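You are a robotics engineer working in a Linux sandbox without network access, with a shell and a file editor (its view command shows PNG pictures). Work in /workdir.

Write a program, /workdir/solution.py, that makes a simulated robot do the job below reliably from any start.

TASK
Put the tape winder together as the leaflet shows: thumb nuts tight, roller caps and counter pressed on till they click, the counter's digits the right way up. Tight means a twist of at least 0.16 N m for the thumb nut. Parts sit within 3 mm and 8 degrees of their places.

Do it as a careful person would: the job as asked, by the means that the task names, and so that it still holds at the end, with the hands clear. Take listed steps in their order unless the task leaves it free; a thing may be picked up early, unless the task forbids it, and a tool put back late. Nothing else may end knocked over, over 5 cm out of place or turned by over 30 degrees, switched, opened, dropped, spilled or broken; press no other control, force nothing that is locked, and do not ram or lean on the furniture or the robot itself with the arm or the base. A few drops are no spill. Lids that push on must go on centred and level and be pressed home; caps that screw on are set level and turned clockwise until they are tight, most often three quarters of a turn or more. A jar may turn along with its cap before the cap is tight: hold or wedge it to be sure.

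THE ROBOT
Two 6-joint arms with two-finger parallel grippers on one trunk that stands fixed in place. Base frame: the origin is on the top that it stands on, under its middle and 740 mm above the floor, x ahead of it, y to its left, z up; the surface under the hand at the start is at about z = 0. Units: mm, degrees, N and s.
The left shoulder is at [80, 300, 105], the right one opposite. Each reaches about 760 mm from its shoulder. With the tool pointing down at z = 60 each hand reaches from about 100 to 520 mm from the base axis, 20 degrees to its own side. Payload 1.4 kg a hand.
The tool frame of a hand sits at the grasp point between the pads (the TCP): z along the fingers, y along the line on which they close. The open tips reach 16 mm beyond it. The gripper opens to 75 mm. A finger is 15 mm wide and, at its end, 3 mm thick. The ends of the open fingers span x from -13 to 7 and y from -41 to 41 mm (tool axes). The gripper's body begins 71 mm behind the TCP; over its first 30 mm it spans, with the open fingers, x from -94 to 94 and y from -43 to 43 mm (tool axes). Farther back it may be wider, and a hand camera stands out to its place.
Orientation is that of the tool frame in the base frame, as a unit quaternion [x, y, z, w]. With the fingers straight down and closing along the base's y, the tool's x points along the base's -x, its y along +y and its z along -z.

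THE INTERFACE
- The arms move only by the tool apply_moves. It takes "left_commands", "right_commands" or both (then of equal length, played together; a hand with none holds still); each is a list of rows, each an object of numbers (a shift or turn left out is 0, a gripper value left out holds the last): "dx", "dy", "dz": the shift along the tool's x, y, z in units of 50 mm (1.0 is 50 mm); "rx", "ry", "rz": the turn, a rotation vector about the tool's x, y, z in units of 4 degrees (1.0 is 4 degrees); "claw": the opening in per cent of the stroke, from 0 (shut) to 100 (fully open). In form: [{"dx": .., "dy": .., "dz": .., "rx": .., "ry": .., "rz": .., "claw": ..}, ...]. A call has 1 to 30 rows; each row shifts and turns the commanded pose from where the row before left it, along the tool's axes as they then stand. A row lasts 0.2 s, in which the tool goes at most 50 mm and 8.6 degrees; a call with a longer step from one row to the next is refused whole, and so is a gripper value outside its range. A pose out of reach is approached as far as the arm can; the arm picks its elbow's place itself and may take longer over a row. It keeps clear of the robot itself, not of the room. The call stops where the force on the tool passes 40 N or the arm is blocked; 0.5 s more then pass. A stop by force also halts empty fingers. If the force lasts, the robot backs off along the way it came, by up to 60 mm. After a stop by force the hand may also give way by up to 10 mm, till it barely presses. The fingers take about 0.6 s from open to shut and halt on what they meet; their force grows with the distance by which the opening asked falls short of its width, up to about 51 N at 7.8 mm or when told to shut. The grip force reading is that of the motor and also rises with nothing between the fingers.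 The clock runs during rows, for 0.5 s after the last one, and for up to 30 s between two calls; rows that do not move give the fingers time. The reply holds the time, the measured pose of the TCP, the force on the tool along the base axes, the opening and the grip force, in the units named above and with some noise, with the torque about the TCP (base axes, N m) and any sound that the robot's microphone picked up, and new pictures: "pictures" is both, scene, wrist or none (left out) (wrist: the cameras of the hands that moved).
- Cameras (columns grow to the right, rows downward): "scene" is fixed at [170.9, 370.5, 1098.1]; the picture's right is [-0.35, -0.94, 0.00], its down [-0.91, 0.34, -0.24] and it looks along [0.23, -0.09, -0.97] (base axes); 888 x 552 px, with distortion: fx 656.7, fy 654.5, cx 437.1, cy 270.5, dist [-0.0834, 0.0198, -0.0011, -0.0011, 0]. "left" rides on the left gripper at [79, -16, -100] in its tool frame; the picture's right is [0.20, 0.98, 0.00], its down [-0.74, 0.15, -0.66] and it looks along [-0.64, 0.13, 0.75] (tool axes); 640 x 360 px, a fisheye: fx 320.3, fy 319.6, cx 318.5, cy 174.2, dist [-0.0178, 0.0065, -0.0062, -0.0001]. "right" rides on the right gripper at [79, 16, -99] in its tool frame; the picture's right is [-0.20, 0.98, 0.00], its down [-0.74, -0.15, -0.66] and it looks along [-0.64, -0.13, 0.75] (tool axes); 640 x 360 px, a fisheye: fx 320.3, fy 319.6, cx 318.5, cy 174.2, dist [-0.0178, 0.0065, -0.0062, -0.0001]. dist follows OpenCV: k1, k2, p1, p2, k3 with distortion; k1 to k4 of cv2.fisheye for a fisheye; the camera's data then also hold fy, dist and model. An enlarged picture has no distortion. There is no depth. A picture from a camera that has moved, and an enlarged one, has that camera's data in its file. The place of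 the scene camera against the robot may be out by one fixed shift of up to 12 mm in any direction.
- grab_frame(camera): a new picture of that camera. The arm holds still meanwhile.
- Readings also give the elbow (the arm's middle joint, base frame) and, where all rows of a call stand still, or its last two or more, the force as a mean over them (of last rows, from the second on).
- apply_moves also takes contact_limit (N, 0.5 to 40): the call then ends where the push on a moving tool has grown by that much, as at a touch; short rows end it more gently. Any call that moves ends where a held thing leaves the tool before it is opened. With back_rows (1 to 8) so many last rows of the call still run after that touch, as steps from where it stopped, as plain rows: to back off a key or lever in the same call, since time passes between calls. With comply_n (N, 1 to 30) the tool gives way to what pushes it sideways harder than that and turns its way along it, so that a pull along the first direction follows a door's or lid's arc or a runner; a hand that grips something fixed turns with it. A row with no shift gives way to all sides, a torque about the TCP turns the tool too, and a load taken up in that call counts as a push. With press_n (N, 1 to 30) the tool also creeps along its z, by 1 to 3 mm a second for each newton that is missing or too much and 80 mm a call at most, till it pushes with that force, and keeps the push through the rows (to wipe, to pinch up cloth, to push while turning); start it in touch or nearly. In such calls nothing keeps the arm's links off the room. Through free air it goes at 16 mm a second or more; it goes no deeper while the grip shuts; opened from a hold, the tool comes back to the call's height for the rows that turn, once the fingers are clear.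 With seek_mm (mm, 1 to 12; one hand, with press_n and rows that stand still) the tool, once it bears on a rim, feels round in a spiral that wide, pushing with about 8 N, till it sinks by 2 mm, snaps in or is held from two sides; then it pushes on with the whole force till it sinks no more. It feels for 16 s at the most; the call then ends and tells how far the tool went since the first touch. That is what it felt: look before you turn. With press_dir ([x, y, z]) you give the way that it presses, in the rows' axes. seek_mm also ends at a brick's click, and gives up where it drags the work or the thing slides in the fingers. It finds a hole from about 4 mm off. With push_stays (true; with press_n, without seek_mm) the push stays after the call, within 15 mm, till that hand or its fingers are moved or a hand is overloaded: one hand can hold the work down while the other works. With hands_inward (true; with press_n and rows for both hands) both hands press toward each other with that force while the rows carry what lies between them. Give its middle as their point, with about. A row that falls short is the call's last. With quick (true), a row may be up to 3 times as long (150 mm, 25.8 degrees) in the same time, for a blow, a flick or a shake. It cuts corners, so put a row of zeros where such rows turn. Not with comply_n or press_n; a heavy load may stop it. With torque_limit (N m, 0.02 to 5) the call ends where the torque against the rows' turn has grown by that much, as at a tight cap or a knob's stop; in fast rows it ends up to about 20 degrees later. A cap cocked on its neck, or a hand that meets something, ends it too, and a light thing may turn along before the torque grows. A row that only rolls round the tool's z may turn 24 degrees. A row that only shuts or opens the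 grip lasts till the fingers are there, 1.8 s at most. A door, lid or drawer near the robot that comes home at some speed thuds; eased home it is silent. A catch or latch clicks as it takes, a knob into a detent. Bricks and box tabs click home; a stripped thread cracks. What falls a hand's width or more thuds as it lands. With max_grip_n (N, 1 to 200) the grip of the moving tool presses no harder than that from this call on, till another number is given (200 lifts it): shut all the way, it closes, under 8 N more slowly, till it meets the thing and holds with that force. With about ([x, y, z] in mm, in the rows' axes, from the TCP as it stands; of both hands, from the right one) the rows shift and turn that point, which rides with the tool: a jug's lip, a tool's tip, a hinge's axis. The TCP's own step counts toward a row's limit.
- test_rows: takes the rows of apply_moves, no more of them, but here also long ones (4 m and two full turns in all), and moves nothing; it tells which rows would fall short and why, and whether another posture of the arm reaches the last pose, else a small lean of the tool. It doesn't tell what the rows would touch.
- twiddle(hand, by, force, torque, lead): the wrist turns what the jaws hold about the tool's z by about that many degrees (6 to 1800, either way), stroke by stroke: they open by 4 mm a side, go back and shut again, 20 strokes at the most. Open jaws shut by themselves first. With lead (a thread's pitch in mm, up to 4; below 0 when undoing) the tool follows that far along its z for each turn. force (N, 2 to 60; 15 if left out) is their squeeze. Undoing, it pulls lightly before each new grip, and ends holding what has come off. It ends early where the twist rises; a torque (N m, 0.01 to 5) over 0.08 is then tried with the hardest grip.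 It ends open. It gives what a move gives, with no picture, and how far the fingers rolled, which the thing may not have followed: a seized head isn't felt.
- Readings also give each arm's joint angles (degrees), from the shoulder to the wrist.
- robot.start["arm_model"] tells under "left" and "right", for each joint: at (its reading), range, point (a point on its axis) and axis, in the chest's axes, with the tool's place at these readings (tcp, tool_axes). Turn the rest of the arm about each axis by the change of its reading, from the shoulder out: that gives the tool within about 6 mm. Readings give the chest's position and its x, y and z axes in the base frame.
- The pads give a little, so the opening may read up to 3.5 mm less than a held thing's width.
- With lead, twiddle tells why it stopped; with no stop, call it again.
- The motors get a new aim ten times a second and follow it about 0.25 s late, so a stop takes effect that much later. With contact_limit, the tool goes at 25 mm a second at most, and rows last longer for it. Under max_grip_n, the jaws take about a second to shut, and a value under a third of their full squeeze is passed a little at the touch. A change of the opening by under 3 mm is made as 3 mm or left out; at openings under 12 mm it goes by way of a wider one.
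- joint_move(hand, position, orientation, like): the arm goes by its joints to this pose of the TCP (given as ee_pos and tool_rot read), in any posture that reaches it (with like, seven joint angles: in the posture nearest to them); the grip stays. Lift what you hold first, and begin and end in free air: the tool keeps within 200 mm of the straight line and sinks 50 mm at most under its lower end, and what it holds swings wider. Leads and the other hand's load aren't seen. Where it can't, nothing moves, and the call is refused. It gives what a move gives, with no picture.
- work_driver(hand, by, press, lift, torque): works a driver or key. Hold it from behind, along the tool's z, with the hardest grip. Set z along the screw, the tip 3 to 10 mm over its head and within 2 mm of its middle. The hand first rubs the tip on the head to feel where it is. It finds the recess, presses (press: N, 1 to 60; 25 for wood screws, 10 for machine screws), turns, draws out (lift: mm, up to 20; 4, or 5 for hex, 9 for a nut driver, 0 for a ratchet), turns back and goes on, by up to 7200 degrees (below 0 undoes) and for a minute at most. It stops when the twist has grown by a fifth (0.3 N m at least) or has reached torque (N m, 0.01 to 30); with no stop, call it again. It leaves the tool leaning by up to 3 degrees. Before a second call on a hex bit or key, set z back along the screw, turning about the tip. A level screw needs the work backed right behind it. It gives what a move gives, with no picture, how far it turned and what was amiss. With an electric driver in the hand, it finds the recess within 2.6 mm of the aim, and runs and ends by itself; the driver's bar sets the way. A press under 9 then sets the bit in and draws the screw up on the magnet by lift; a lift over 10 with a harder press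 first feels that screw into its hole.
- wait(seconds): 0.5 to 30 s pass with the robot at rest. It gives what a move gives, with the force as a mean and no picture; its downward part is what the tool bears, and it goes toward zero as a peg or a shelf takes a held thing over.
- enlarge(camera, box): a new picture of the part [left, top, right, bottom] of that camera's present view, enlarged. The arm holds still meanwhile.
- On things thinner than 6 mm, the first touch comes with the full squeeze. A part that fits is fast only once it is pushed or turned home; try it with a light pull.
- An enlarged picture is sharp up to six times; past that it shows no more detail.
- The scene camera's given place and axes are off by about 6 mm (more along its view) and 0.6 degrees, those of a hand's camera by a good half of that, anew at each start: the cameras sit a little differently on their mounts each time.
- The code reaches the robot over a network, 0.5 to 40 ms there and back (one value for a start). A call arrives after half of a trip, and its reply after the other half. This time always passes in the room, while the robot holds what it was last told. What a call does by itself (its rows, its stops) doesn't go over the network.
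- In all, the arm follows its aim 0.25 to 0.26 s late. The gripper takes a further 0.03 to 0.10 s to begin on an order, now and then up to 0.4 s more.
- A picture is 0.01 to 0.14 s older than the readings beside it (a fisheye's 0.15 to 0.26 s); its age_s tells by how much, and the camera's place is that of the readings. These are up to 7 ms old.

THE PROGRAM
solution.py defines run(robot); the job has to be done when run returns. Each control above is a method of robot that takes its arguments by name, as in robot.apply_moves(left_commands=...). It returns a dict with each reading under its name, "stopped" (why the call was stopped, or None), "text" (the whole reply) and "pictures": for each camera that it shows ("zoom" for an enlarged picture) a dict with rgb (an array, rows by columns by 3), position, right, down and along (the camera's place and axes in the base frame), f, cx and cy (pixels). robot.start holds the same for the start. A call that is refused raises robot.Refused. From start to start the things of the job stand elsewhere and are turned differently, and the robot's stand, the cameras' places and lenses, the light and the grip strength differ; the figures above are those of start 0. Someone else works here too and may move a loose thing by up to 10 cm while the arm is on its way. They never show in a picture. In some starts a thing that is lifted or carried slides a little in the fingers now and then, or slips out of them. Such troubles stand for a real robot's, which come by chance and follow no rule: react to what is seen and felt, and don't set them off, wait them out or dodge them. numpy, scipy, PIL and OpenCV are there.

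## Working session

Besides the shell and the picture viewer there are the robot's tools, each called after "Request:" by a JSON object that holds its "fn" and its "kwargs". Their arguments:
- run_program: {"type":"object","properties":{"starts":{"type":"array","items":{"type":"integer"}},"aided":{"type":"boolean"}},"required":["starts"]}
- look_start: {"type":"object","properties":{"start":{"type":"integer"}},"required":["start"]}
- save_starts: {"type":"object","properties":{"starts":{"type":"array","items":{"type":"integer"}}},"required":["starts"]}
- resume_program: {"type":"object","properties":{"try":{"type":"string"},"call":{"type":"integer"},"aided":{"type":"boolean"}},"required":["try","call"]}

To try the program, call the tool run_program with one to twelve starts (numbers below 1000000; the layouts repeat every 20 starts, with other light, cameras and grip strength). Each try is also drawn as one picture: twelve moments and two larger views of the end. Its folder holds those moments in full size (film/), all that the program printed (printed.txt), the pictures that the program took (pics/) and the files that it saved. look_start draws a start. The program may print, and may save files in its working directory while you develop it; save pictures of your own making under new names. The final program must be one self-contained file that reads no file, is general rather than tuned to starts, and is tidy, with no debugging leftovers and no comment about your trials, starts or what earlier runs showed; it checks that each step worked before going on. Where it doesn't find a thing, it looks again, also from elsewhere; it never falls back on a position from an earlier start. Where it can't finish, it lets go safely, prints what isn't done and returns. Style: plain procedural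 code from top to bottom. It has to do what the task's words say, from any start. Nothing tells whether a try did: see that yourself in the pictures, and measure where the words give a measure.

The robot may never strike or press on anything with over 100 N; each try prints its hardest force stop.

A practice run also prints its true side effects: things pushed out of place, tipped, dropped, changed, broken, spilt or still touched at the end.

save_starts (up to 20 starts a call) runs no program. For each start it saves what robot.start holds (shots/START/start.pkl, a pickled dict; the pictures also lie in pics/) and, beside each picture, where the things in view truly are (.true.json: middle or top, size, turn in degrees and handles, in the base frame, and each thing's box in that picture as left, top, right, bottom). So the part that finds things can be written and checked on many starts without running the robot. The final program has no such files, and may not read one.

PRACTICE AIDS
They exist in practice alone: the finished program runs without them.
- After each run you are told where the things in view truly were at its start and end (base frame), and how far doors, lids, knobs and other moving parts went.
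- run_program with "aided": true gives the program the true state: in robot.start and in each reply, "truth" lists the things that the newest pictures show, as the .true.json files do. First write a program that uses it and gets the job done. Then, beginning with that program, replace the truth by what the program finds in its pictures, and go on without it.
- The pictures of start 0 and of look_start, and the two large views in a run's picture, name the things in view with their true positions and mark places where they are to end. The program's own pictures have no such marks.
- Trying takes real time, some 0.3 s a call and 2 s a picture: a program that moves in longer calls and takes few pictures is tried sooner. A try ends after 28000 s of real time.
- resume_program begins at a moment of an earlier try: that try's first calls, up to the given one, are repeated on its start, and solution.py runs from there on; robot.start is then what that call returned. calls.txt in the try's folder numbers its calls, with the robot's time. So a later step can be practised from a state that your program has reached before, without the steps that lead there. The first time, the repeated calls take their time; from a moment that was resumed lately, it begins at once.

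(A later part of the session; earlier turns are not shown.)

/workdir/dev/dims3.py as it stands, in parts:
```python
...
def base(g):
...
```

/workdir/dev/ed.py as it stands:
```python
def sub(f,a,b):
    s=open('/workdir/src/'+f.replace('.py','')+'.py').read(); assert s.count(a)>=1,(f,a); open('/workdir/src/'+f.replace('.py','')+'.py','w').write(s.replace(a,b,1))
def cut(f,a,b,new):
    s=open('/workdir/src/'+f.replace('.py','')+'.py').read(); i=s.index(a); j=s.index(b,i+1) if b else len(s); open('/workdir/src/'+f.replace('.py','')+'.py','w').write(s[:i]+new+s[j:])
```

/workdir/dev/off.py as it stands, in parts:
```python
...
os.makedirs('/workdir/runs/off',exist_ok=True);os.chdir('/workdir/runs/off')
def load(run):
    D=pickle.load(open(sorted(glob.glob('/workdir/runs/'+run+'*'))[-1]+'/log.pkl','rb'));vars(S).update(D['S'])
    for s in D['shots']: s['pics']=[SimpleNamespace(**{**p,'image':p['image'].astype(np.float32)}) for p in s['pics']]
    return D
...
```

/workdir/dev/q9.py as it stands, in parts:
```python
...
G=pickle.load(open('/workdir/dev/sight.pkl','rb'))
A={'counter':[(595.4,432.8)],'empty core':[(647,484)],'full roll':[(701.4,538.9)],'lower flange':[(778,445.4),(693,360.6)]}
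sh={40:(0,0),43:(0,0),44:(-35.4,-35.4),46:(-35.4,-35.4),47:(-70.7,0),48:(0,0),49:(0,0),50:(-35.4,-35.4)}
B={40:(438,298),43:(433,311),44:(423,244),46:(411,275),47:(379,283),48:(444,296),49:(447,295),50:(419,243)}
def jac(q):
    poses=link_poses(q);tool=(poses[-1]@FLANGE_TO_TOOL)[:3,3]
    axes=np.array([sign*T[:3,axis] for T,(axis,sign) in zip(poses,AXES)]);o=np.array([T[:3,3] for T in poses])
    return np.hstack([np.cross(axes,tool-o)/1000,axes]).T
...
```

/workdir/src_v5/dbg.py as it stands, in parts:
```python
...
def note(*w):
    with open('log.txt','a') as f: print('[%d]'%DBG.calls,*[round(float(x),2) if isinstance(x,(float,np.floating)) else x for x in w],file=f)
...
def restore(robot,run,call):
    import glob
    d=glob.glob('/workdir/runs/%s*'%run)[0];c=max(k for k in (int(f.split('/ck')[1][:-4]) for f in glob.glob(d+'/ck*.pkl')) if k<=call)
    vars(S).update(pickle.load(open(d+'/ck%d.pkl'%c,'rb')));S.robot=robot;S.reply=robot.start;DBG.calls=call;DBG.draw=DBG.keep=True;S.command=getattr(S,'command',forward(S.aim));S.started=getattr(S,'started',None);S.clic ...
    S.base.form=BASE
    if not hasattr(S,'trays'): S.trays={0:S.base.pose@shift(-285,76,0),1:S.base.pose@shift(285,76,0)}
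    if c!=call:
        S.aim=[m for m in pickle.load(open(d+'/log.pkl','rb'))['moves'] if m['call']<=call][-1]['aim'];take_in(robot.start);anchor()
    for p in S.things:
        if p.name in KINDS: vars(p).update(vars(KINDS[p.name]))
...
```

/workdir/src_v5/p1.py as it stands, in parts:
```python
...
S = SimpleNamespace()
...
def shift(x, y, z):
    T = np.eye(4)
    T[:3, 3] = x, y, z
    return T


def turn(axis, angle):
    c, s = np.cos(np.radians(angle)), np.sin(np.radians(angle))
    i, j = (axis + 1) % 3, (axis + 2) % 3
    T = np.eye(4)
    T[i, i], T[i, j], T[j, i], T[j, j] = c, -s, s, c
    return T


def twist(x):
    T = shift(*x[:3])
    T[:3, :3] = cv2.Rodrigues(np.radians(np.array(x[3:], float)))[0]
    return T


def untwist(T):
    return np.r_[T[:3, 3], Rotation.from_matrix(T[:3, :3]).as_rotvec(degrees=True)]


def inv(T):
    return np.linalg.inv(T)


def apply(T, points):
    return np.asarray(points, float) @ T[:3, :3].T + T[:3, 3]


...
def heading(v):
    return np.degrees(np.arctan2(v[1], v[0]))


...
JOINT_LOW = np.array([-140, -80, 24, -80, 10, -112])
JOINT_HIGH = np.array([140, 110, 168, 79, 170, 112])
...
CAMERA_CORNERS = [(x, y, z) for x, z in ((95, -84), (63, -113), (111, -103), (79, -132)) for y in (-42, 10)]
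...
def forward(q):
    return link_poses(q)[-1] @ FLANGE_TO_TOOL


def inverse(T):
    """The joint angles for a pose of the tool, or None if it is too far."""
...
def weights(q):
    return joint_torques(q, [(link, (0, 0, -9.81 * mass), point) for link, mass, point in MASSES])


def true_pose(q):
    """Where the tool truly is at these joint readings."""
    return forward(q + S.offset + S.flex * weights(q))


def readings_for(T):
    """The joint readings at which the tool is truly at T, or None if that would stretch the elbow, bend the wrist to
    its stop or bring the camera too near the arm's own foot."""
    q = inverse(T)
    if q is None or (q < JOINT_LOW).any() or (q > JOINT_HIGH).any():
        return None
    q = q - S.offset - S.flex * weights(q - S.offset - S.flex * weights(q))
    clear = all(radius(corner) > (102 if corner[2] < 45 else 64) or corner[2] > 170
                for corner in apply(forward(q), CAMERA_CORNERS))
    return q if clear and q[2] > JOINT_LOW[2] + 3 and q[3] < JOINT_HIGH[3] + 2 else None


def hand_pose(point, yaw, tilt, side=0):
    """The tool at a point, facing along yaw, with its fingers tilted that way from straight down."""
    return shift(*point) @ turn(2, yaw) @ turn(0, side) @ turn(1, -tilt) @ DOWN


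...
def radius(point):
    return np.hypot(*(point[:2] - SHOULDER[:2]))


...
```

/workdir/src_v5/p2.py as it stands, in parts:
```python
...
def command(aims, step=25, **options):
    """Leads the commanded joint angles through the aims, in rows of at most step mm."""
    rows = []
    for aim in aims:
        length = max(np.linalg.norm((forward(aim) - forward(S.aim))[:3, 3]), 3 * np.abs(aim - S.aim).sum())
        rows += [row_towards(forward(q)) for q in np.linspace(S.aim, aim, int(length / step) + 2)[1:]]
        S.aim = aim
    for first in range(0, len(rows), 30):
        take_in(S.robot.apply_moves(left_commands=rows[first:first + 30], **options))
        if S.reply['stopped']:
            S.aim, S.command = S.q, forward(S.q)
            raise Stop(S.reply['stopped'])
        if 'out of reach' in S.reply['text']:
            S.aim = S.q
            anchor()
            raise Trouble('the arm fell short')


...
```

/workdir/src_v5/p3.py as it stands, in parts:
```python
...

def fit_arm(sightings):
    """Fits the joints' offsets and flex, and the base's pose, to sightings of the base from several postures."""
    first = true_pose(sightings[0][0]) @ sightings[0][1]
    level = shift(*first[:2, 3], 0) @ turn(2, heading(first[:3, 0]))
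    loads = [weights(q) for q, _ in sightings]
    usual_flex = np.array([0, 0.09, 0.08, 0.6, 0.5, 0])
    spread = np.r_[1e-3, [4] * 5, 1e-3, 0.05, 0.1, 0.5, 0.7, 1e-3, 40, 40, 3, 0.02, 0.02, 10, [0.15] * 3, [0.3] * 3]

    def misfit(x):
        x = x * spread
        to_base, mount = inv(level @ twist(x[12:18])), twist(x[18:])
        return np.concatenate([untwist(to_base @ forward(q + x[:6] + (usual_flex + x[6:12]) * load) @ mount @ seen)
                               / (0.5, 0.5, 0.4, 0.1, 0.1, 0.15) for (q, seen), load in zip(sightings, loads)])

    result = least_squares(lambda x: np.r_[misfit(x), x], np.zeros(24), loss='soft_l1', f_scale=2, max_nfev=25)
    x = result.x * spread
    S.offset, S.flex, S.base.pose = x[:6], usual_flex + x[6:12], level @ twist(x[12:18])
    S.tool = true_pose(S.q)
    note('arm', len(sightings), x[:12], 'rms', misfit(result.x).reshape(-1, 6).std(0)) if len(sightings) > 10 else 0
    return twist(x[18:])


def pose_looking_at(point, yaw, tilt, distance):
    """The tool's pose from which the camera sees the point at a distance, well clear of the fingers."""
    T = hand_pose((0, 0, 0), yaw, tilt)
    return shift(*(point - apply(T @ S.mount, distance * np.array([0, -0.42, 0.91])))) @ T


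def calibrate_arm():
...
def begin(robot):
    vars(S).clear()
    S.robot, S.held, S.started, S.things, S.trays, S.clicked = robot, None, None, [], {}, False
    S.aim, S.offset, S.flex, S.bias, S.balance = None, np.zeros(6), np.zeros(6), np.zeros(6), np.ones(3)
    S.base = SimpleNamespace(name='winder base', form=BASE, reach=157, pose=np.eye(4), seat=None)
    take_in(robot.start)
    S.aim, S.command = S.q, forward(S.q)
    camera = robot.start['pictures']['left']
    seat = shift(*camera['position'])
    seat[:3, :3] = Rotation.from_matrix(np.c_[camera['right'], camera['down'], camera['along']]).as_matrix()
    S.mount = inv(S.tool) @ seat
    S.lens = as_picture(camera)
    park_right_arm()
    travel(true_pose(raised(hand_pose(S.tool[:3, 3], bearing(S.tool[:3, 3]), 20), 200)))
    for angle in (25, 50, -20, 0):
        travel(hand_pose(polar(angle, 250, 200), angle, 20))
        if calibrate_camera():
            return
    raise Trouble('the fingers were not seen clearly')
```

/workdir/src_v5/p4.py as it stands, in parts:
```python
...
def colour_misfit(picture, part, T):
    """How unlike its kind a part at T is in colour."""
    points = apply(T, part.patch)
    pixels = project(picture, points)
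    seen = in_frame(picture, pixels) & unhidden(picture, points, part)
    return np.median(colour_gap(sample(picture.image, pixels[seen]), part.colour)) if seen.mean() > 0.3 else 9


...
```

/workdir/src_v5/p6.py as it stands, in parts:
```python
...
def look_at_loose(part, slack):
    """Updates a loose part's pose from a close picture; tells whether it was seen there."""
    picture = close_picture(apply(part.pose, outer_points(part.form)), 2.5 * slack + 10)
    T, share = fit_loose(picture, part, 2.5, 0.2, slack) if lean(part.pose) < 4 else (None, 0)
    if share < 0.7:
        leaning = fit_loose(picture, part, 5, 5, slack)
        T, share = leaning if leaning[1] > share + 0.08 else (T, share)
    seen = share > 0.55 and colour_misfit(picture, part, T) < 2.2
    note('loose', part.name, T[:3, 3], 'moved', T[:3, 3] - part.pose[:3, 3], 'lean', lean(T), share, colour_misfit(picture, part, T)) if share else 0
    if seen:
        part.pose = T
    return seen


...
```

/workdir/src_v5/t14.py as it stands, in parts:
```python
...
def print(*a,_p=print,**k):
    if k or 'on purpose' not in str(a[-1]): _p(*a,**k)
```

```bash
cd /workdir && cat > dev/q10.py <<'E'
exec(open('/workdir/dev/q9.py').read().split("def fit(")[0])
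def shifted(q,s,lam,w,n):
    G_=shift(*s)@forward(q);W=np.diag([1,1,1,w,w,w])
    for _ in range(n):
        T=forward(q);e=np.r_[(G_-T)[:3,3]/1000,Rotation.from_matrix(G_[:3,:3]@T[:3,:3].T).as_rotvec()];J=W@jac(q)
        q=q+np.degrees(J.T@np.linalg.solve(J@J.T+lam**2*np.eye(6),W@e))
    return q
def fit(g,lam,w,n,order):
    sightings=[(q,T) for q,T,_ in g['sg']];level=g['base'];q0=g['q0'];w0=weights(q0)
    usual=np.array([0,0.09,0.08,0.6,0.5,0])
    spread=np.r_[1e-3,[4]*5,1e-3,0.05,0.1,0.5,0.7,1e-3,40,40,3,0.02,0.02,10,[0.15]*3,[0.3]*3]
    s=np.zeros(3);x0=np.zeros(24)
    def model(q,x,s):
        if n==0: return shift(*s)@forward(q+x[:6]+(usual+x[6:12])*weights(q))
        qq=shifted(q,s,lam,w,n);return forward(qq+x[:6]+(usual+x[6:12])*weights(qq if order else q))
    for it in range(3):
        Q=[q if n==0 else shifted(q,s,lam,w,n) for q,_ in sightings];loads=[weights(qq if order else q) for qq,(q,_) in zip(Q,sightings)];pre=shift(*s*(n==0))
        def misfit(x):
            x=x*spread;to_base,mount=inv(level@twist(x[12:18]))@pre,twist(x[18:24])
            return np.concatenate([untwist(to_base@forward(q+x[:6]+(usual+x[6:12])*load)@mount@seen)/(0.5,0.5,0.4,0.1,0.1,0.15) for (_,seen),load,q in zip(sightings,loads,Q)])
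        r=least_squares(lambda x:np.r_[misfit(x),x*np.r_[np.ones(12),.1,.1,np.ones(10)]],x0,loss='soft_l1',f_scale=2,max_nfev=25);x0=r.x;x=r.x*spread
        sl=s;s=(forward(q0)-forward(q0+x[:6]+(usual+x[6:12])*w0))[:3,3]
    return dict(f=lambda q:model(q,x,sl)@twist(x[18:24]),x=x,s=sl,cost=r.cost,base=level@twist(x[12:18]),rms=misfit(r.x).reshape(-1,6).std(0))
np.set_printoptions(precision=1)
V=[(0,1,0,0),(.01,1,1,0),(.01,1,2,1),(.02,1,3,1),(.03,1,6,1)]
for s in map(int,sys.argv[1:]):
    run='043_start%d'%s;D=load(run);L=open('/workdir/runs/%s/log.txt'%run).read();print('== start',s)
    Ms=[fit(G[s],*v) for v in V]
    for v,M in zip(V,Ms): print(v,'  cost %.1f'%M['cost'],'off',M['x'][:6],'shift',M['s'],'base err',M['base'][:3,3]-np.r_[B[s],0],'rms',M['rms'])
    for c,kind_,n,p,rest in re.findall(r'\[(\d+)\] (found|loose) ([a-z ]+) \[(.*?)\](.*)',L):
        if n not in A or (kind_=='loose' and float(rest.split()[-2])<.7): continue
        p=np.array(p.split(),float);q=[m for m in D['moves'] if m['call']<=int(c)][-1]['q'];out=[]
        for M in Ms:
            pp=apply(M['f'](q)@inv(true_pose(q)),p)-M['base'][:3,3]+np.r_[B[s],0]
            out.append(min((pp-np.r_[np.add(x,sh[s]),4] for x in A[n]),key=np.linalg.norm))
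        if np.linalg.norm(out[0])<28 and q[2]<52: print('   ',c,n[:7],'q3 %.0f'%q[2],*out)
E
time python3 dev/q10.py 40 50 48 43
```

```text
== start 40
(0, 1, 0, 0)   cost 29.5 off [ 0.  -1.  -0.2  6.8  0.4  0.1] shift [29.2 -1.3 -7.1] base err [-0.4  1.  -1.8] rms [1.1 0.9 0.7 0.8 1.4 0.5]
(0.01, 1, 1, 0)   cost 36.0 off [ 0.  -1.1 -0.2  7.1  0.4  0.2] shift [29.6 -1.3 -8.3] base err [-1.   1.1 -3.2] rms [1.  0.9 0.7 1.2 1.8 0.6]
(0.01, 1, 2, 1)   cost 35.3 off [ 0.  -1.5  0.1  7.   0.4  0.3] shift [30.4 -1.2 -8.3] base err [-0.8  1.2 -1.9] rms [1.  0.7 0.8 1.2 1.8 0.6]
(0.02, 1, 3, 1)   cost 35.3 off [-0.  -1.5  0.1  7.   0.4  0.3] shift [30.4 -1.2 -8.3] base err [-0.8  1.2 -1.9] rms [1.  0.7 0.8 1.2 1.8 0.6]
(0.03, 1, 6, 1)   cost 35.3 off [ 0.  -1.5  0.1  7.   0.4  0.3] shift [30.4 -1.2 -8.3] base err [-0.8  1.2 -1.9] rms [1.  0.7 0.8 1.2 1.8 0.6]
    48 empty c q3 34 [12.3  3.2  5.6] [4.4 0.8 1.1] [ 2.6  0.7 -1. ] [ 4.   1.1 -0.2] [ 4.3  1.2 -0. ]
    48 full ro q3 34 [20.   7.4 -0.2] [12.1  5.2 -4.6] [10.2  5.1 -6.7] [11.6  5.5 -5.9] [11.9  5.6 -5.7]
    48 counter q3 34 [14.   1.9  1.4] [ 6.2 -0.5 -3.2] [ 4.4 -0.7 -5.3] [ 5.8 -0.3 -4.5] [ 6.1 -0.2 -4.3]
    54 lower f q3 35 [8.3 1.9 2. ] [ 0.1  0.2 -2.8] [-1.2  0.2 -4.6] [-0.3  0.4 -4.1] [ 0.1  0.4 -3.9]
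    54 lower f q3 35 [8.6 2.1 1.6] [ 0.3  0.6 -3.1] [-1.1  0.6 -4.9] [-0.1  0.8 -4.4] [ 0.2  0.9 -4.2]
    61 counter q3 32 [14.6  3.6  5.3] [-0.8 -1.1 -0.6] [-9.2 -3.3 -4.7] [-1.1 -1.  -1.7] [ 1.3 -0.3 -0.8]
    74 counter q3 33 [12.   2.5  4.5] [-0.4 -1.3 -0.5] [-14.5  -5.3  -7.3] [-0.5 -1.2 -1.6] [ 0.3 -0.9 -1.2]
    93 counter q3 32 [ 6.8  0.  -9.1] [ -8.2  -3.8 -14.7] [-19.1  -6.4 -19.7] [ -8.8  -3.7 -15.9] [ -6.5  -3.  -15. ]
    111 counter q3 38 [5.6 3.3 3.4] [-3.7  1.1 -0.1] [-4.4  1.3 -1.4] [-4.5  1.3 -1.4] [-3.7  1.5 -1.2]
    113 counter q3 35 [11.1  4.1  4.8] [-3.   0.6  0.6] [-20.4  -3.2  -5.9] [-3.6  0.9 -0.7] [-2.2  1.3 -0.2]
    176 lower f q3 32 [19.7  3.1  1.8] [ 0.6 -2.6 -2.5] [-6.8 -4.5 -5.3] [ 0.9 -2.4 -3.7] [ 3.6 -1.6 -3. ]
    186 lower f q3 33 [18.7  4.1  0.6] [ 0.8 -1.3 -3.1] [-9.8 -4.1 -6.6] [ 0.2 -1.3 -4.6] [ 3.  -0.5 -3.9]
    200 lower f q3 37 [15.5  2.6 -4.2] [ 0.3  0.5 -6.4] [-23.5  -2.3 -11.6] [-0.4  0.7 -8. ] [ 0.6  0.8 -7.8]
    399 full ro q3 42 [-23.9   5.    0.3] [-29.8   1.8  -1. ] [-29.1   2.4  -2.3] [-28.3   2.7  -2.1] [-28.3   2.7  -2.1]
== start 50
(0, 1, 0, 0)   cost 35.5 off [-0.  -1.1 -0.1  5.7  1.7 -2. ] shift [23.9 -6.6 -7.1] base err [ 0.9 -0.2 -1.1] rms [1.2 0.8 0.9 1.6 0.9 0.7]
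(0.01, 1, 1, 0)   cost 40.1 off [ 0.  -1.2  0.1  5.8  1.7 -2. ] shift [24.2 -6.7 -7.7] base err [ 0.6 -0.  -2.1] rms [1.1 0.9 0.9 1.8 1.1 0.6]
(0.01, 1, 2, 1)   cost 43.3 off [-0.  -1.6  0.3  5.8  1.7 -2. ] shift [25.  -6.6 -8. ] base err [ 0.7  0.3 -1. ] rms [1.2 1.  1.1 1.8 1.2 0.6]
(0.02, 1, 3, 1)   cost 43.3 off [-0.  -1.6  0.3  5.8  1.7 -2. ] shift [25.  -6.6 -8. ] base err [ 0.7  0.3 -1. ] rms [1.2 1.  1.1 1.8 1.2 0.6]
(0.03, 1, 6, 1)   cost 43.3 off [-0.  -1.6  0.3  5.8  1.7 -2. ] shift [25.  -6.6 -8. ] base err [ 0.7  0.3 -1. ] rms [1.2 1.  1.1 1.8 1.2 0.6]
    47 full ro q3 40 [ 0.2  5.6 -3.2] [-2.6  5.1 -4.5] [-1.4  5.5 -4.5] [-1.3  5.5 -4.5] [-1.2  5.5 -4.4]
    47 empty c q3 40 [-1.1  3.5 -1. ] [-3.9  3.  -2.3] [-2.6  3.3 -2.2] [-2.5  3.3 -2.2] [-2.4  3.3 -2.1]
    47 lower f q3 40 [-0.4  5.4 -2. ] [-3.3  4.8 -3.4] [-1.9  5.3 -3.6] [-1.8  5.3 -3.6] [-1.7  5.3 -3.5]
    47 lower f q3 40 [ 1.2  3.7 -1.8] [-1.7  3.2 -3.4] [-0.3  3.6 -3.3] [-0.2  3.6 -3.3] [-0.1  3.6 -3.2]
    47 counter q3 40 [-0.5  2.  -0.4] [-3.4  1.4 -1.8] [-2.   1.8 -1.6] [-2.   1.8 -1.6] [-1.8  1.8 -1.5]
    60 counter q3 46 [-0.3  3.5 -0.7] [-3.1  2.7 -1.4] [-0.8  3.3 -1.2] [-0.6  3.3 -1.2] [-0.4  3.4 -1.1]
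    62 counter q3 50 [-0.   3.  -1.4] [-2.5  2.2 -1.8] [-0.1  2.7 -1.8] [ 0.1  2.8 -1.7] [ 0.3  2.8 -1.7]
    87 lower f q3 35 [ 6.8  3.7 -0.5] [-2.2  2.7 -3.3] [-3.3  2.4 -4.8] [-2.6  2.4 -4.6] [-2.4  2.4 -4.5]
    89 lower f q3 37 [ 6.5  4.6 -0.8] [-2.2  3.6 -2.8] [-4.4  3.2 -4.7] [-2.6  3.4 -4.1] [-2.3  3.4 -4. ]
    117 lower f q3 40 [ 4.3  4.5 -2.3] [-1.3  2.9 -3.4] [-1.2  2.9 -4.9] [-0.3  3.1 -4.6] [-0.3  3.1 -4.6]
    166 empty c q3 38 [ 1.6  4.3 -0.7] [-3.7  2.6 -2.1] [-4.5  2.4 -3.7] [-3.2  2.8 -3.1] [-3.2  2.8 -3.1]
    168 empty c q3 45 [ 1.1  2.  -1.6] [-2.6  0.8 -2.1] [ 0.2  1.5 -2.4] [ 0.4  1.6 -2.3] [ 0.7  1.7 -2.2]
    209 full ro q3 35 [ 4.1  4.5 -0.5] [-1.8  1.8 -2. ] [-4.1  0.7 -4.3] [-2.   1.6 -3.5] [-2.   1.6 -3.5]
    213 full ro q3 52 [-11.5  -5.5  -3.8] [-13.5  -6.7  -3.7] [-11.5  -5.9  -4.4] [-11.3  -5.8  -4.4] [-11.2  -5.8  -4.4]
== start 48
(0, 1, 0, 0)   cost 50.3 off [ 0.  -1.1 -0.3  3.2 -0.3 -2.5] shift [13.  -1.3 -5.7] base err [-0.5 -0.2 -0.9] rms [0.8 1.3 1.5 1.9 1.6 0.7]
(0.01, 1, 1, 0)   cost 51.8 off [ 0.  -1.2 -0.2  3.2 -0.3 -2.5] shift [13.1 -1.3 -5.7] base err [-0.5 -0.2 -1.1] rms [0.8 1.3 1.5 2.  1.6 0.7]
(0.01, 1, 2, 1)   cost 51.5 off [-0.  -1.3 -0.1  3.2 -0.3 -2.5] shift [13.3 -1.3 -5.8] base err [-0.4 -0.2 -0.9] rms [0.8 1.3 1.5 2.  1.6 0.7]
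(0.02, 1, 3, 1)   cost 51.5 off [ 0.  -1.3 -0.1  3.2 -0.3 -2.5] shift [13.3 -1.3 -5.8] base err [-0.4 -0.2 -0.9] rms [0.8 1.3 1.5 2.  1.6 0.7]
(0.03, 1, 6, 1)   cost 51.5 off [-0.  -1.3 -0.1  3.2 -0.3 -2.5] shift [13.3 -1.3 -5.8] base err [-0.4 -0.2 -0.9] rms [0.8 1.3 1.5 2.  1.6 0.7]
    47 full ro q3 37 [ 2.6  3.3 -4.6] [ 1.4  3.1 -5.2] [ 2.3  3.3 -4.8] [ 2.3  3.3 -4.9] [ 2.4  3.3 -4.8]
    47 empty c q3 37 [-0.2  1.4 -1.8] [-1.3  1.2 -2.3] [-0.4  1.4 -2. ] [-0.5  1.4 -2. ] [-0.4  1.5 -1.9]
    47 counter q3 37 [-0.3  0.7 -1.4] [-1.4  0.4 -2. ] [-0.6  0.7 -1.6] [-0.6  0.7 -1.6] [-0.5  0.7 -1.5]
    47 lower f q3 37 [-1.2  1.2 -1.9] [-2.3  0.9 -2.4] [-1.4  1.2 -2.2] [-1.5  1.2 -2.2] [-1.3  1.2 -2.1]
    47 lower f q3 37 [-0.2  1.1 -1.9] [-1.3  0.8 -2.5] [-0.4  1.1 -2.2] [-0.5  1.1 -2.2] [-0.3  1.1 -2.1]
    182 lower f q3 39 [ 2.9 -0.2 -2.5] [ 0.8 -0.9 -2.8] [ 2.4 -0.4 -2.7] [ 2.4 -0.4 -2.7] [ 2.6 -0.4 -2.7]
    186 lower f q3 44 [-7.  -2.9 -4.2] [-8.7 -3.4 -4.2] [-7.2 -3.  -4.3] [-7.1 -2.9 -4.3] [-7.  -2.9 -4.3]
    236 empty c q3 28 [ 3.   2.  -1.5] [-1.5  0.6 -3. ] [-1.4  0.6 -3.2] [-1.4  0.6 -3.2] [-1.4  0.6 -3.2]
    238 empty c q3 35 [ 1.9  0.9 -1.5] [-0.8 -0.  -2. ] [ 0.5  0.4 -1.9] [ 0.4  0.4 -2. ] [ 0.4  0.4 -2. ]
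    276 full ro q3 43 [ 2.3 -0.7 -4.6] [ 1.1 -1.4 -4.7] [ 2.2 -0.8 -4.7] [ 2.3 -0.8 -4.7] [ 2.3 -0.8 -4.7]
== start 43
(0, 1, 0, 0)   cost 29.0 off [-0.  -0.7 -0.1 -2.5  1.   3.6] shift [-10.   -0.2   2.9] base err [-1.   1.  -0.5] rms [1.  0.9 1.1 1.1 1.2 0.5]
(0.01, 1, 1, 0)   cost 29.4 off [ 0.  -0.7 -0.1 -2.5  1.   3.6] shift [-10.1  -0.2   2.9] base err [-1.   1.1 -0.7] rms [1.  0.9 1.1 1.1 1.2 0.5]
(0.01, 1, 2, 1)   cost 29.5 off [-0.  -0.7 -0.1 -2.5  1.   3.6] shift [-10.   -0.1   3.1] base err [-1.1  1.1 -0.4] rms [1.  0.9 1.1 1.1 1.2 0.5]
(0.02, 1, 3, 1)   cost 29.5 off [ 0.  -0.7 -0.1 -2.5  1.   3.6] shift [-10.   -0.1   3.1] base err [-1.1  1.1 -0.4] rms [1.  0.9 1.1 1.1 1.2 0.5]
(0.03, 1, 6, 1)   cost 29.5 off [-0.  -0.7 -0.1 -2.5  1.   3.6] shift [-10.   -0.1   3.1] base err [-1.1  1.1 -0.4] rms [1.  0.9 1.1 1.1 1.2 0.5]
    47 full ro q3 32 [-1.1  1.9 -2.2] [-1.8  1.7 -2.6] [-1.2  1.9 -2.3] [-1.2  2.  -2.3] [-1.2  2.  -2.3]
    47 counter q3 32 [-0.3  0.4 -0.5] [-1.   0.2 -0.9] [-0.4  0.4 -0.5] [-0.4  0.5 -0.5] [-0.4  0.5 -0.5]
    47 empty c q3 32 [-0.9  1.4 -1. ] [-1.6  1.3 -1.4] [-1.   1.5 -1.1] [-1.   1.5 -1. ] [-1.   1.5 -1. ]
    47 lower f q3 32 [-2.7  2.9 -0.6] [-3.5  2.8 -1. ] [-2.8  3.  -0.7] [-2.8  3.  -0.7] [-2.8  3.  -0.7]
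    47 lower f q3 32 [ 0.8  1.9 -1.3] [ 0.1  1.8 -1.7] [ 0.8  2.  -1.4] [ 0.8  2.  -1.4] [ 0.8  2.  -1.4]
    60 counter q3 38 [-0.8  0.5 -1.8] [-1.7  0.3 -2. ] [-0.9  0.5 -1.8] [-0.9  0.5 -1.7] [-0.9  0.5 -1.7]
    62 counter q3 51 [-1.7 -0.1 -2.9] [-2.2 -0.2 -2.9] [-1.8 -0.1 -2.9] [-1.7 -0.1 -2.9] [-1.7 -0.1 -2.9]
    151 lower f q3 34 [ 0.5  4.2 -3.4] [-1.1  4.  -3.6] [ 0.3  4.2 -3.5] [ 0.4  4.2 -3.4] [ 0.4  4.2 -3.4]
    155 lower f q3 44 [-5.2 -3.3 -5.7] [-6.1 -3.4 -5.6] [-5.3 -3.2 -5.7] [-5.3 -3.2 -5.7] [-5.3 -3.2 -5.7]
    180 lower f q3 47 [-14.7  21.4  -3.2] [-15.3  21.3  -3.2] [-14.8  21.4  -3.2] [-14.8  21.4  -3.2] [-14.8  21.4  -3.2]
    242 empty c q3 39 [-1.8  1.  -3.3] [-2.6  0.7 -3.5] [-1.9  1.  -3.3] [-1.9  1.  -3.3] [-1.9  1.  -3.3]
    244 empty c q3 47 [-2.4  1.5 -3. ] [-3.   1.3 -3.1] [-2.5  1.5 -3. ] [-2.5  1.5 -3. ] [-2.5  1.5 -3. ]
    249 empty c q3 47 [-2.5  2.  -2.6] [-3.   1.8 -2.6] [-2.5  2.  -2.6] [-2.5  2.  -2.6] [-2.5  2.  -2.6]
    279 full ro q3 42 [-0.5  0.7 -2.7] [-1.2  0.4 -2.7] [-0.6  0.7 -2.7] [-0.6  0.7 -2.7] [-0.6  0.7 -2.7]
real	0m23.031s
user	0m22.777s
sys	0m0.084s
```

```bash
cd /workdir && cat > /tmp/e.py <<'E'
exec(open('/workdir/dev/ed.py').read())
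cut('p1','def true_pose(q):','def hand_pose(','''def true_pose(q):
    """Where the tool truly is at these joint readings."""
    return S.origin @ forward(q + S.offset + S.flex * weights(q))


def readings_for(T):
    """The joint readings at which the tool is truly at T, or None if that would stretch the elbow, bend the wrist to
    its stop or bring the camera too near the arm's own foot."""
    for P in (T, inv(S.origin) @ T):
        q = inverse(P)
        if q is None or (q < JOINT_LOW).any() or (q > JOINT_HIGH).any():
            return None
    q = q - S.offset - S.flex * weights(q - S.offset - S.flex * weights(q))
    clear = all(radius(corner) > (102 if corner[2] < 45 else 64) or corner[2] > 170
                for corner in apply(forward(q), CAMERA_CORNERS))
    return q if clear and q[2] > JOINT_LOW[2] + 3 and q[3] < JOINT_HIGH[3] + 2 else None


''')
cut('p3','def fit_arm(','def pose_looking_at(','''def fit_arm(sightings):
    """Fits the joints' offsets and flex, and the base's pose, to sightings of the base from several postures. The
    readings' origin follows from the tool's place having been read rightly at the start."""
    first = true_pose(sightings[0][0]) @ sightings[0][1]
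    level = shift(*first[:2, 3], 0) @ turn(2, heading(first[:3, 0]))
    postures = np.array([S.first_q] + [q for q, _ in sightings])
    loads = np.array([weights(q) for q in postures])
    usual_flex = np.array([0, 0.09, 0.08, 0.6, 0.5, 0])
    spread = np.r_[1e-3, [4] * 5, 1e-3, 0.05, 0.1, 0.5, 0.7, 1e-3, 40, 40, 3, 0.02, 0.02, 10, [0.15] * 3, [0.3] * 3]

    def origin_and_tools(x):
        tools = [forward(q) for q in postures + x[:6] + (usual_flex + x[6:12]) * loads]
        return shift(*(forward(S.first_q) - tools[0])[:3, 3]), tools[1:]

    def misfit(x):
        origin, tools = origin_and_tools(x)
        to_base, mount = inv(level @ twist(x[12:18])) @ origin, twist(x[18:])
        return np.concatenate([untwist(to_base @ tool @ mount @ seen) / (0.5, 0.5, 0.4, 0.1, 0.1, 0.15)
                               for tool, (_, seen) in zip(tools, sightings)])

    x = spread * least_squares(lambda x: np.r_[misfit(x * spread), x], np.zeros(24), loss='soft_l1', f_scale=2, max_nfev=25).x
    S.offset, S.flex, S.origin = x[:6], usual_flex + x[6:12], origin_and_tools(x)[0]
    S.base.pose, S.tool = level @ twist(x[12:18]), true_pose(S.q)
    note('arm', len(sightings), x[:12], S.origin[:3, 3], 'rms', misfit(x).reshape(-1, 6).std(0)) if len(sightings) > 10 else 0
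    return twist(x[18:])


''')
sub('p3','''    S.aim, S.offset, S.flex, S.bias, S.balance = None, np.zeros(6), np.zeros(6), np.zeros(6), np.ones(3)
''','''    S.origin, S.offset, S.flex = np.eye(4), np.zeros(6), np.zeros(6)
    S.aim, S.bias, S.balance = None, np.zeros(6), np.ones(3)
''')
sub('p3','''    S.aim, S.command = S.q, forward(S.q)
    camera''','''    S.first_q, S.aim, S.command = S.q, S.q, forward(S.q)
    camera''')
sub('p6',"seen = share > 0.55 and colour_misfit(picture, part, T) < 2.2","seen = share > 0.8 or share > 0.55 and colour_misfit(picture, part, T) < 2.2")
E
python3 /tmp/e.py; sed -i 's/^def load(run):/S.origin=np.eye(4)\ndef load(run):/' dev/off.py; sed -i 's/    vars(S).update(pickle.load(open(d+/    S.origin=np.eye(4);vars(S).update(pickle.load(open(d+/' src/dbg.py; ./LL 043_start48 405 520 170 | head -120
```

```text
[406] base [ 0.29 0.06 -0.07 -0.02 -0.08 0.06] 0.78
[406] held? [ 0.19 -0.07 -0.34 -0.1 0.2 0. ] 0.89
[406] line up [ 0.31 3.67 -3.3 ] askew 0.43
[409] base [-0.03 -0.38 0.03 -0.01 0.03 -0.07] 0.77
[409] held? [ 0.23 -0.09 -0.35 -0.09 0.17 0. ] 0.86
[409] line up [0.4 7.61 0.83] askew 1.0
[411] base [ 0.05 -0.39 -0.47 -0.04 -0.03 0.03] 0.77
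[411] held? [ 0.02 -0.11 0.14 0.06 -0.13 -0. ] 0.34
[412] held thumb nut [ 2.22 0.05 0.45 0.31 -8.15 -0. ] 0.86
[412] lowered [ -3.19 1.9 9.85 10.72 -2.64 149.75] inside 8.4 [-5.1, 0.3, 2.8]
[414] base [-0.01 0.44 0.7 0.08 0.02 -0.01] 0.78
[414] held? [ 0.2 -0.02 -0.24 0.09 0. -0. ] 0.91
[414] line up [ 0.77 8.99 -0.93] askew 0.11
[419] base [ 0.31 0.26 -0.31 0.03 -0.04 -0.06] 0.78
[419] held? [ 0.18 -0.03 -0.23 0.06 0.01 -0. ] 0.91
[419] line up [ 0.41 3.69 -3.11] askew 0.32
[424] base [ 0.2 -0.22 0.32 0.02 -0.03 0.01] 0.77
[424] held? [ 0.19 -0.02 -0.23 0.06 -0.01 -0. ] 0.89
[424] line up [ 0.19 6.31 -1.2 ] askew 0.96
[429] base [-0.06 -0.25 -0.06 -0.03 -0.1 0.09] 0.79
[429] held? [ 0.22 -0.01 -0.26 0.07 0. 0. ] 0.89
[429] line up [ 0.81 4.94 -1.94] askew 0.95
[434] base [-0.32 0.14 -0.36 -0. -0.03 0.02] 0.76
[434] held? [ 0.2 -0.03 -0.24 0.06 -0.01 0. ] 0.9
[434] line up [ 1.54 4.77 -0.81] askew 1.38
[437] base [-0.11 -0.02 0.65 0.02 -0.03 0. ] 0.77
[437] held? [ 0.19 -0.03 -0.24 0.09 0. -0. ] 0.91
[437] line up [-0.28 3.45 0.05] askew 1.5
[439] base [-0.28 -0.51 -0.93 0.1 -0.05 0.17] 0.74
[439] held? [ 0.84 -0.1 1.01 0. 0.2 -0. ] 0.5
[440] held thumb nut [ 2.83 -0.02 0.66 -0.11 -10.33 -0.01] 0.89
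[440] lowered [ -2.86 1.83 10.23 15.09 -4.18 149.12] inside 8.4 [-0.1, -0.1, 3.6]
[440] TROUBLE a place is out of reach
[443] held thumb nut [-0.06 0. 0.19 0. -0.09 0. ] 0.83
[443] TROUBLE the thumb nut cannot be put on as it lies in the fingers
[445] set down [284.21 406.35 24.46] 1.95
[458] plan thumb nut ((25.63), 16, 0) 0.01
[462] loose thumb nut [287.58 408.46 3.49] moved [ 1.49 -0.02 1.02] lean 0.11 0.7 0.29
[464] loose thumb nut [287.33 408.17 3.45] moved [-0.25 -0.29 -0.03] lean 0.11 0.77 0.38
[465] grasp miss [ 0.58 -0.13 -0. 0.1 -0.4 -0.14]
[466] gap 28.6 30 15.8
[468] held thumb nut [ 0.33 0.16 -0.02 0.38 -0.11 -0. ] 0.84
[471] base [ 0.7 0.68 0.49 0.11 0.06 -0.21] 0.81
[471] held? [ 0.19 -0.04 -0.27 0.01 0.08 0. ] 0.89
[473] base [ 0.31 0.56 -0.31 -0.01 -0.05 0.06] 0.76
[473] held? [ 0.14 -0.07 -0.24 -0.02 0.1 0. ] 0.92
[473] line up [ 0.75 3.83 -1.62] askew 0.58
[478] base [-0.03 -0.58 0.58 0.09 -0.08 0.06] 0.78
[478] held? [ 0.18 -0.06 -0.27 -0.04 0.09 0. ] 0.91
[478] line up [-1.25 3.1 -2.91] askew 0.35
[480] base [-0.39 0.06 0.02 -0. -0.02 -0.06] 0.77
[480] held? [ 0.21 -0.06 -0.28 -0. 0.11 0. ] 0.9
[480] line up [-0.45 5.95 -0.72] askew 0.45
[482] base [ 0.18 -0.21 -0.85 -0.01 0.04 0.12] 0.74
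[482] held? [ 0.53 0.09 0.52 -0.02 0.16 -0. ] 0.33
[483] held thumb nut [ 3.88 -0.41 1.28 -2.01 -11.32 -0.11] 0.85
[483] lowered [ -5.96 3.32 10.51 14.46 -6.2 149.15] inside 8.4 [-4.0, -0.4, 2.0]
[483] TROUBLE a place is out of reach
[486] held thumb nut [-0.01 -0. 0.01 -0.02 0.03 0. ] 0.88
[486] TROUBLE the thumb nut cannot be put on as it lies in the fingers
[488] set down [282.7 405.23 23.33] 2.13
[501] plan thumb nut ((25.14), 16, 0) 0.04
[505] loose thumb nut [287.92 407.28 3.52] moved [0.97 0.78 1.34] lean 0.1 0.69 0.27
[507] loose thumb nut [288.83 405.57 3.78] moved [ 0.91 -1.71 0.26] lean 0.11 0.76 0.33
[509] grasp miss [ 0.64 -1.38 -0.43 0.11 -0.21 -0.07]
[510] gap 28.6 30 15.4
[512] held thumb nut [ 0.48 0.12 -0.74 0.3 0. 0. ] 0.82
[515] base [ 0.57 0.31 0.85 0.04 -0.06 -0.15] 0.81
[515] held? [ 0.17 -0.04 -0.24 0.01 0.1 -0. ] 0.87
[517] base [-0.94 -0.96 -0.18 0.05 0.05 -0.08] 0.73
[517] held? [ 0.14 -0.06 -0.23 0.03 0.09 0. ] 0.89
[517] line up [-0.43 3.39 -2.99] askew 1.1
```

```bash
cd /workdir && ./LL 043_start40 985 1030 200 | head -60
```

```text
[985] grasp miss [-0.88 -0.35 -0.42 0.06 -0.87 0.03]
[986] gap 15.0 16 34.2
[988] held roller cap [0.82 0.07 0.22 0.08 0. 0. ] 0.94
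[991] base [ 1.1 -0.6 0.46 -0.01 0.2 -0.06] 0.8
[991] held? [-0.01 -0.12 -0.04 -0.03 -0.03 -0. ] 0.91
[993] base [-0.31 -0.86 -0.54 0.01 0.04 0.25] 0.81
[993] held? [ 0.01 -0.17 0.06 0. -0.18 -0. ] 0.87
[993] line up [-0.15 8.18 -1.45] askew 0.2
[998] base [ 0.58 0.65 0.68 -0.08 0.06 -0.24] 0.8
[998] held? [-0.04 -0.19 0.08 0. -0.16 -0. ] 0.91
[998] line up [0.48 6.96 0.31] askew 0.45
[999] lowered [ -0.04 -0.26 0.42 -2.13 1.22 140.01] inside 6.9 [-1.9, -0.5, -0.1]
[1002] press 11 [0.5, 0.3, 10.5] [ 1.18 -3.11 -2.11 -0.89 0.68 140.11]
[1003] press 15 [1.6, 0.2, 15.8] [ 2.19 -2.73 -3.07 -0.97 0.81 140.02]
[1004] press 19 [1.9, 1.2, 18.8] [ 2.73 -4.41 -4.85 -1.56 1.07 140.13]
[1005] press 23 [0.8, 0.4, 22.8] [ 2.57 -6.55 -7.91 -1.83 1.41 140.38]
[1006] press 27 [2.9, -0.2, 25.9] [ 3.31 -6.85 -10.7 -2.43 1.66 140.27]
[1007] >> apply_moves {} | heard: snap / stopped in row 3 (left hand): the force on the tool passed its limit at 40 N (the readings are from after the stop); the commanded pose is now the measured one
[1007] TROUBLE stopped in row 3 (left hand): the force on the tool passed its limit at 40 N (the readings are from after the stop); the commanded pose is now the measured one
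[1014] base [-0.49 1.73 1.82 0.28 0.16 0.12] 0.8
[1014] on seat roller cap [-0.04 -0.08 -0.48 0.37 0.33 0. ] 0.81 0.22
[1014] plan roller cap ((4.57), 16, 0) 0.0
[1018] loose roller cap [377.48 326.37 46.85] moved [-1.57 0.83 -1.49] lean 0.03 0.89 0.22
[1020] loose roller cap [377.47 327.04 46.61] moved [-0.01 0.67 -0.24] lean 0.04 0.93 0.49
[1022] grasp miss [ 1.25 -0.14 0.78 0.14 0.04 0.02]
[1023] gap 14.8 16 33.5
[1029] base [ 0.04 -1.61 -1.68 -0.07 0.12 -0.07] 0.84
[1029] on seat roller cap [-0.13 -0.03 -0.65 0.23 0.45 0. ] 0.87 0.24
[1029] ===== roller cap None
[1029] plan roller cap ((-59.97), 16, 0) 0.12
```

```bash
cd /workdir && ./LL 043_start48 517 545 170 | head -30; cat dev/vo.py dev/vc.py dev/mv.py; for s in 40 43 44 46 47 48 49 50; do echo == $s; grep -B4 'inside 8.4' runs/043_start$s/log.txt | grep 'line up\|lowered' | sed -E 's/([0-9]\.[0-9]{2})[0-9]+/\1/g; s/ +/ /g' | cut -c1-120; done
```

```text
[517] base [-0.94 -0.96 -0.18 0.05 0.05 -0.08] 0.73
[517] held? [ 0.14 -0.06 -0.23 0.03 0.09 0. ] 0.89
[517] line up [-0.43 3.39 -2.99] askew 1.1
[521] base [ 0.22 0.13 -0.5 0.03 -0.06 0.43] 0.77
[521] held? [ 0.12 -0.05 -0.22 0.01 0.12 0. ] 0.88
[521] line up [-0. 5.8 0.1] askew 0.23
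[523] base [-0.44 -0.19 -0.59 0.05 0.11 -0.03] 0.73
[523] held? [ 0.04 -0.06 -0.2 0.02 -0.15 0. ] 0.89
[523] lowered [ -0.27 0.19 7.54 -0.82 0.33 149.73] inside 8.4 [-2.4, -0.8, 3.2]
[527] base [-0.7 0.13 0.32 0.07 0.18 0.05] 0.68
[527] held? [ 0.12 -0.02 -0.12 -0.06 0.1 0. ] 0.85
[527] stroke 0 110.0 expected 7.34 [-0.56 0.06 7.02 0.15 -0.05 90.14] False
# overlays at calls: vo.py RUN "[calls]" cols width  (last overlay of each call)
import sys,glob,os,cv2,pickle;sys.path.insert(0,'/workdir/dev');from sheet import sheet
d=sorted(glob.glob('/workdir/runs/'+sys.argv[1]+'*'))[-1]
ims=[]
for c in eval(sys.argv[2]):
    for f in sorted(glob.glob(d+'/v*_c%d.jpg'%c))[-int(sys.argv[5] if len(sys.argv)>5 else 1):]: ims.append(cv2.imread(f)[...,::-1])
sheet(ims,'/workdir/pics/s.png',int(sys.argv[3]),None,int(sys.argv[4]))
# raw zoom pictures at calls: vc.py RUN "[calls]" cols width
import sys,glob,os,cv2;sys.path.insert(0,'/workdir/dev');from sheet import sheet
d=sorted(glob.glob('/workdir/runs/'+sys.argv[1]+'*'))[-1]
calls=[int(l.split()[0]) for l in open(d+'/calls.txt') if 'enlarge' in l]
fs=sorted(glob.glob(d+'/pics/*zoom.png'),key=lambda f:int(os.path.basename(f).split('_')[0]))
calls=calls[len(calls)-len(fs):]
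ims=[]
for c in eval(sys.argv[2]):
    if c in calls:
        im=cv2.imread(fs[calls.index(c)])[...,::-1].copy();cv2.putText(im,str(c),(5,40),0,1.3,(255,255,0),3);ims.append(im)
sheet(ims,'/workdir/pics/s.png',int(sys.argv[3]),None,int(sys.argv[4]))
import sys;sys.path.insert(0,'/workdir/dev')
exec(open('/workdir/dev/off.py').read())
D=load(sys.argv[1])
np.set_printoptions(precision=1)
for m in D['moves']:
    if int(sys.argv[2])<=m['call']<=int(sys.argv[3]): print(m['call'],'t%.0f'%m['t'],'tool',m['tool'][:3,3],'r%d'%radius(m['tool'][:3,3]),'q',m['q'],'lead',m['aim']-m['q'],'F',m['F'],'gap',m['gap'],m['gf'],(m['stopped'] or '')[:40])
== 40
[564] line up [0.25 3.82 0.4 ] askew 0.4
[567] lowered [ 0.01 0.11 7.94 -0.35 0.35 140.44] inside 8.4 [-4.9, 0.1, 1.2]
[717] line up [-0.43 7.35 -0.28] askew 0.26
[720] lowered [ 0.1 -0.19 8.06 -0.16 0.14 120.14] inside 8.4 [-3.5, 1.2, 3.6]
== 43
[412] line up [-0.37 7.15 -0.31] askew 0.19
[415] lowered [ -0.22 -0.12 7.93 -5.94 2.35 139.76] inside 8.4 [-2.7, -0.7, 3.0]
[606] line up [ 0.18 8.75 -0. ] askew 0.06
[609] lowered [ -0.01 -0.07 7.81 -0.14 -0.03 120.01] inside 8.4 [-2.1, 0.5, 3.7]
== 44
[333] line up [ 0.11 7.44 -0.04] askew 0.24
[336] lowered [ -0.18 0.19 7.81 -0.19 0.24 140.21] inside 8.4 [-3.5, 0.4, 3.0]
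[489] line up [-0.62 7.91 -0.07] askew 0.23
[492] lowered [ 0. -0.08 7.97 -0.06 -0.05 120.24] inside 8.4 [-0.8, 0.0, 5.2]
== 46
[337] line up [0.07 5.6 0.32] askew 0.33
[340] lowered [ -0.11 0.13 7.93 -0.25 0.07 139.67] inside 8.4 [-3.8, 0.1, 2.8]
[494] line up [-0.65 6.47 0.05] askew 0.22
[497] lowered [ 0.15 -0.02 7.6 -0.05 0.28 119.87] inside 8.4 [-2.5, -0.4, 4.8]
== 47
[303] line up [ 0.03 7.2 -0.01] askew 0.14
[306] lowered [ -0.03 0.08 7.9 -0.24 0.21 139.85] inside 8.4 [-2.7, -0.6, 2.3]
[490] line up [0.06 7.46 0.11] askew 0.38
[493] lowered [ -0.03 0.08 7.8 0.02 0.12 119.75] inside 8.4 [-3.7, 1.6, 5.4]
== 48
[409] line up [0.4 7.61 0.83] askew 1.0
[412] lowered [ -3.19 1.9 9.85 10.72 -2.64 149.75] inside 8.4 [-5.1, 0.3, 2.8]
[437] line up [-0.28 3.45 0.05] askew 1.5
[440] lowered [ -2.86 1.83 10.23 15.09 -4.18 149.12] inside 8.4 [-0.1, -0.1, 3.6]
[480] line up [-0.45 5.95 -0.72] askew 0.45
[483] lowered [ -5.96 3.32 10.51 14.46 -6.2 149.15] inside 8.4 [-4.0, -0.4, 2.0]
[521] line up [-0. 5.8 0.1] askew 0.23
[523] lowered [ -0.27 0.19 7.54 -0.82 0.33 149.73] inside 8.4 [-2.4, -0.8, 3.2]
[684] line up [0.26 7.94 0.1 ] askew 0.26
[687] lowered [ 0.23 0.01 7.84 -0.03 0.19 129.85] inside 8.4 [-3.3, 0.3, 3.5]
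== 49
[417] line up [0.04 4.68 0.09] askew 0.43
[420] lowered [ -0.25 0.21 7.77 -0.17 0.1 140.14] inside 8.4 [-6.1, -1.1, 1.0]
[612] line up [ 0.68 8.68 -0.34] askew 0.22
[615] lowered [ 0.18 -0.03 7.89 -0.08 -0.04 130.11] inside 8.4 [-1.0, 0.3, 4.8]
== 50
[340] line up [ 0.07 6.82 -0.72] askew 0.31
[343] lowered [ -0.17 -0.04 7.95 -0.32 -0.12 130.04] inside 8.4 [0.9, 0.4, 4.0]
[495] line up [-0.13 8.92 0.1 ] askew 0.27
[498] lowered [ -0.06 -0.07 7.87 0.12 0.02 110.1 ] inside 8.4 [-1.9, 1.4, 4.9]
```

```bash
cd /workdir && python3 dev/mv.py 043_start48 404 412; python3 dev/mv.py 043_start48 433 440;  python3 dev/mv.py 043_start48 477 483; python3 dev/mv.py 043_start48 516 523; python3 dev/vc.py 043_start48 "[409,411,412,437,439,440,480,482,483,521,523]" 3 600
```

```text
404 t778 tool [500.9 333.9  98.3] r442 q [-4.1 32.3 68.9 58.4 92.1  7. ] lead [ 0.   0.5 -0.2  0.8  0.   0.1] F [-1.1, 0.3, 0.1] gap 28.6 16.0 
405 t781 tool [499.1 334.1  95.2] r440 q [-4.2 32.5 69.3 58.4 92.1  7. ] lead [ 0.  -0.2 -0.4  0.5 -0.  -0.1] F [-0.7, 1.2, -0.8] gap 28.6 15.7 
407 t784 tool [500.7 332.8  99.7] r441 q [-4.  31.9 69.3 58.1 92.1  7. ] lead [-0.2  0.6  0.1  0.3  0.   0. ] F [-3.4, -0.2, -1.1] gap 28.6 15.7 
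408 t787 tool [502.5 334.5  99.7] r443 q [-4.2 31.8 69.5 57.5 92.2  7. ] lead [ 0.5  0.1 -0.2  0.8 -0.1  0. ] F [1.1, 0.8, -0.2] gap 28.6 15.5 
410 t789 tool [502.9 334.6  92.1] r444 q [-4.2 33.  69.2 57.6 92.2  6.9] lead [ 0.   1.6  0.3 -0.1  0.   0.1] F [-5.1, 0.3, 2.8] gap 28.6 16.1 
433 t840 tool [501.3 335.8  97.1] r442 q [-4.7 40.9 54.7 70.9 91.3  6.7] lead [ 0.6 -0.1 -0.  -0.1  0.   0. ] F [-2.5, 0.7, -0.4] gap 28.6 16.1 
435 t843 tool [504.  333.7  96.8] r445 q [-4.4 41.  54.7 70.3 91.3  6.7] lead [ 0.4 -0.  -0.   0.7  0.   0. ] F [2.7, 0.5, 0.1] gap 28.6 15.7 
436 t846 tool [502.3 334.2  96.5] r443 q [-4.4 41.  54.7 70.6 91.3  6.7] lead [ 0.4  0.  -0.1  0.6 -0.  -0. ] F [4.1, 0.0, 1.5] gap 28.6 15.8 
438 t848 tool [502.4 335.3  92.9] r443 q [-4.6 41.2 55.2 70.2 91.3  6.7] lead [ 0.1  2.  -0.5  0.5  0.   0. ] F [-0.1, -0.1, 3.6] gap 28.6 16.2 
477 t920 tool [500.5 332.9  95.4] r441 q [-4.4 35.5 64.3 62.7 91.   6.9] lead [ 0.4 -0.  -0.7  0.4  0.1  0. ] F [2.3, 0.8, 1.0] gap 28.6 15.6 
479 t923 tool [502.9 333.8  98.4] r444 q [-4.5 35.3 63.9 62.5 91.1  6.9] lead [ 0.3  0.2  0.4  0.1 -0.1 -0. ] F [0.6, 0.7, 0.6] gap 28.6 15.8 
481 t926 tool [505.7 335.3  92.2] r447 q [-4.5 36.3 63.7 62.  91.4  6.9] lead [ 0.   1.6  0.2  0.6 -0.3  0. ] F [-4.0, -0.4, 2.0] gap 28.8 16.8 
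516 t989 tool [502.4 334.6  96.6] r443 q [-4.5 35.9 63.3 63.2 91.2  6.7] lead [-0.4 -1.1  0.1 -0.6 -0.5 -0.2] F [6.5, -0.5, 1.2] gap 28.6 15.2 
518 t992 tool [502.4 335.4 101.1] r443 q [-4.6 35.1 63.7 62.9 91.3  6.9] lead [ 0.1  0.7 -0.4  0.4 -0.1 -0.2] F [-8.1, -0.2, -2.4] gap 28.6 15.8 
519 t994 tool [503.7 335.7  99. ] r445 q [-4.7 35.3 63.8 62.4 91.2  6.7] lead [ 0.1 -0.2 -0.1  0.3  0.2  0.1] F [0.3, -0.4, -1.4] gap 28.6 16.6 
520 t997 tool [504.9 335.7  98.5] r446 q [-4.6 35.4 63.9 62.1 91.2  6.9] lead [-0.  -0.  -0.1  0.5 -0.1 -0.1] F [-2.3, -0.3, -1.1] gap 28.6 16.0 
522 t1000 tool [505.  336.   91.1] r446 q [-4.6 36.  64.4 61.5 91.3  6.7] lead [-0.   1.9 -0.6  0.6 -0.1  0.1] F [-2.4, -0.8, 3.2] gap 28.6 16.0 
```

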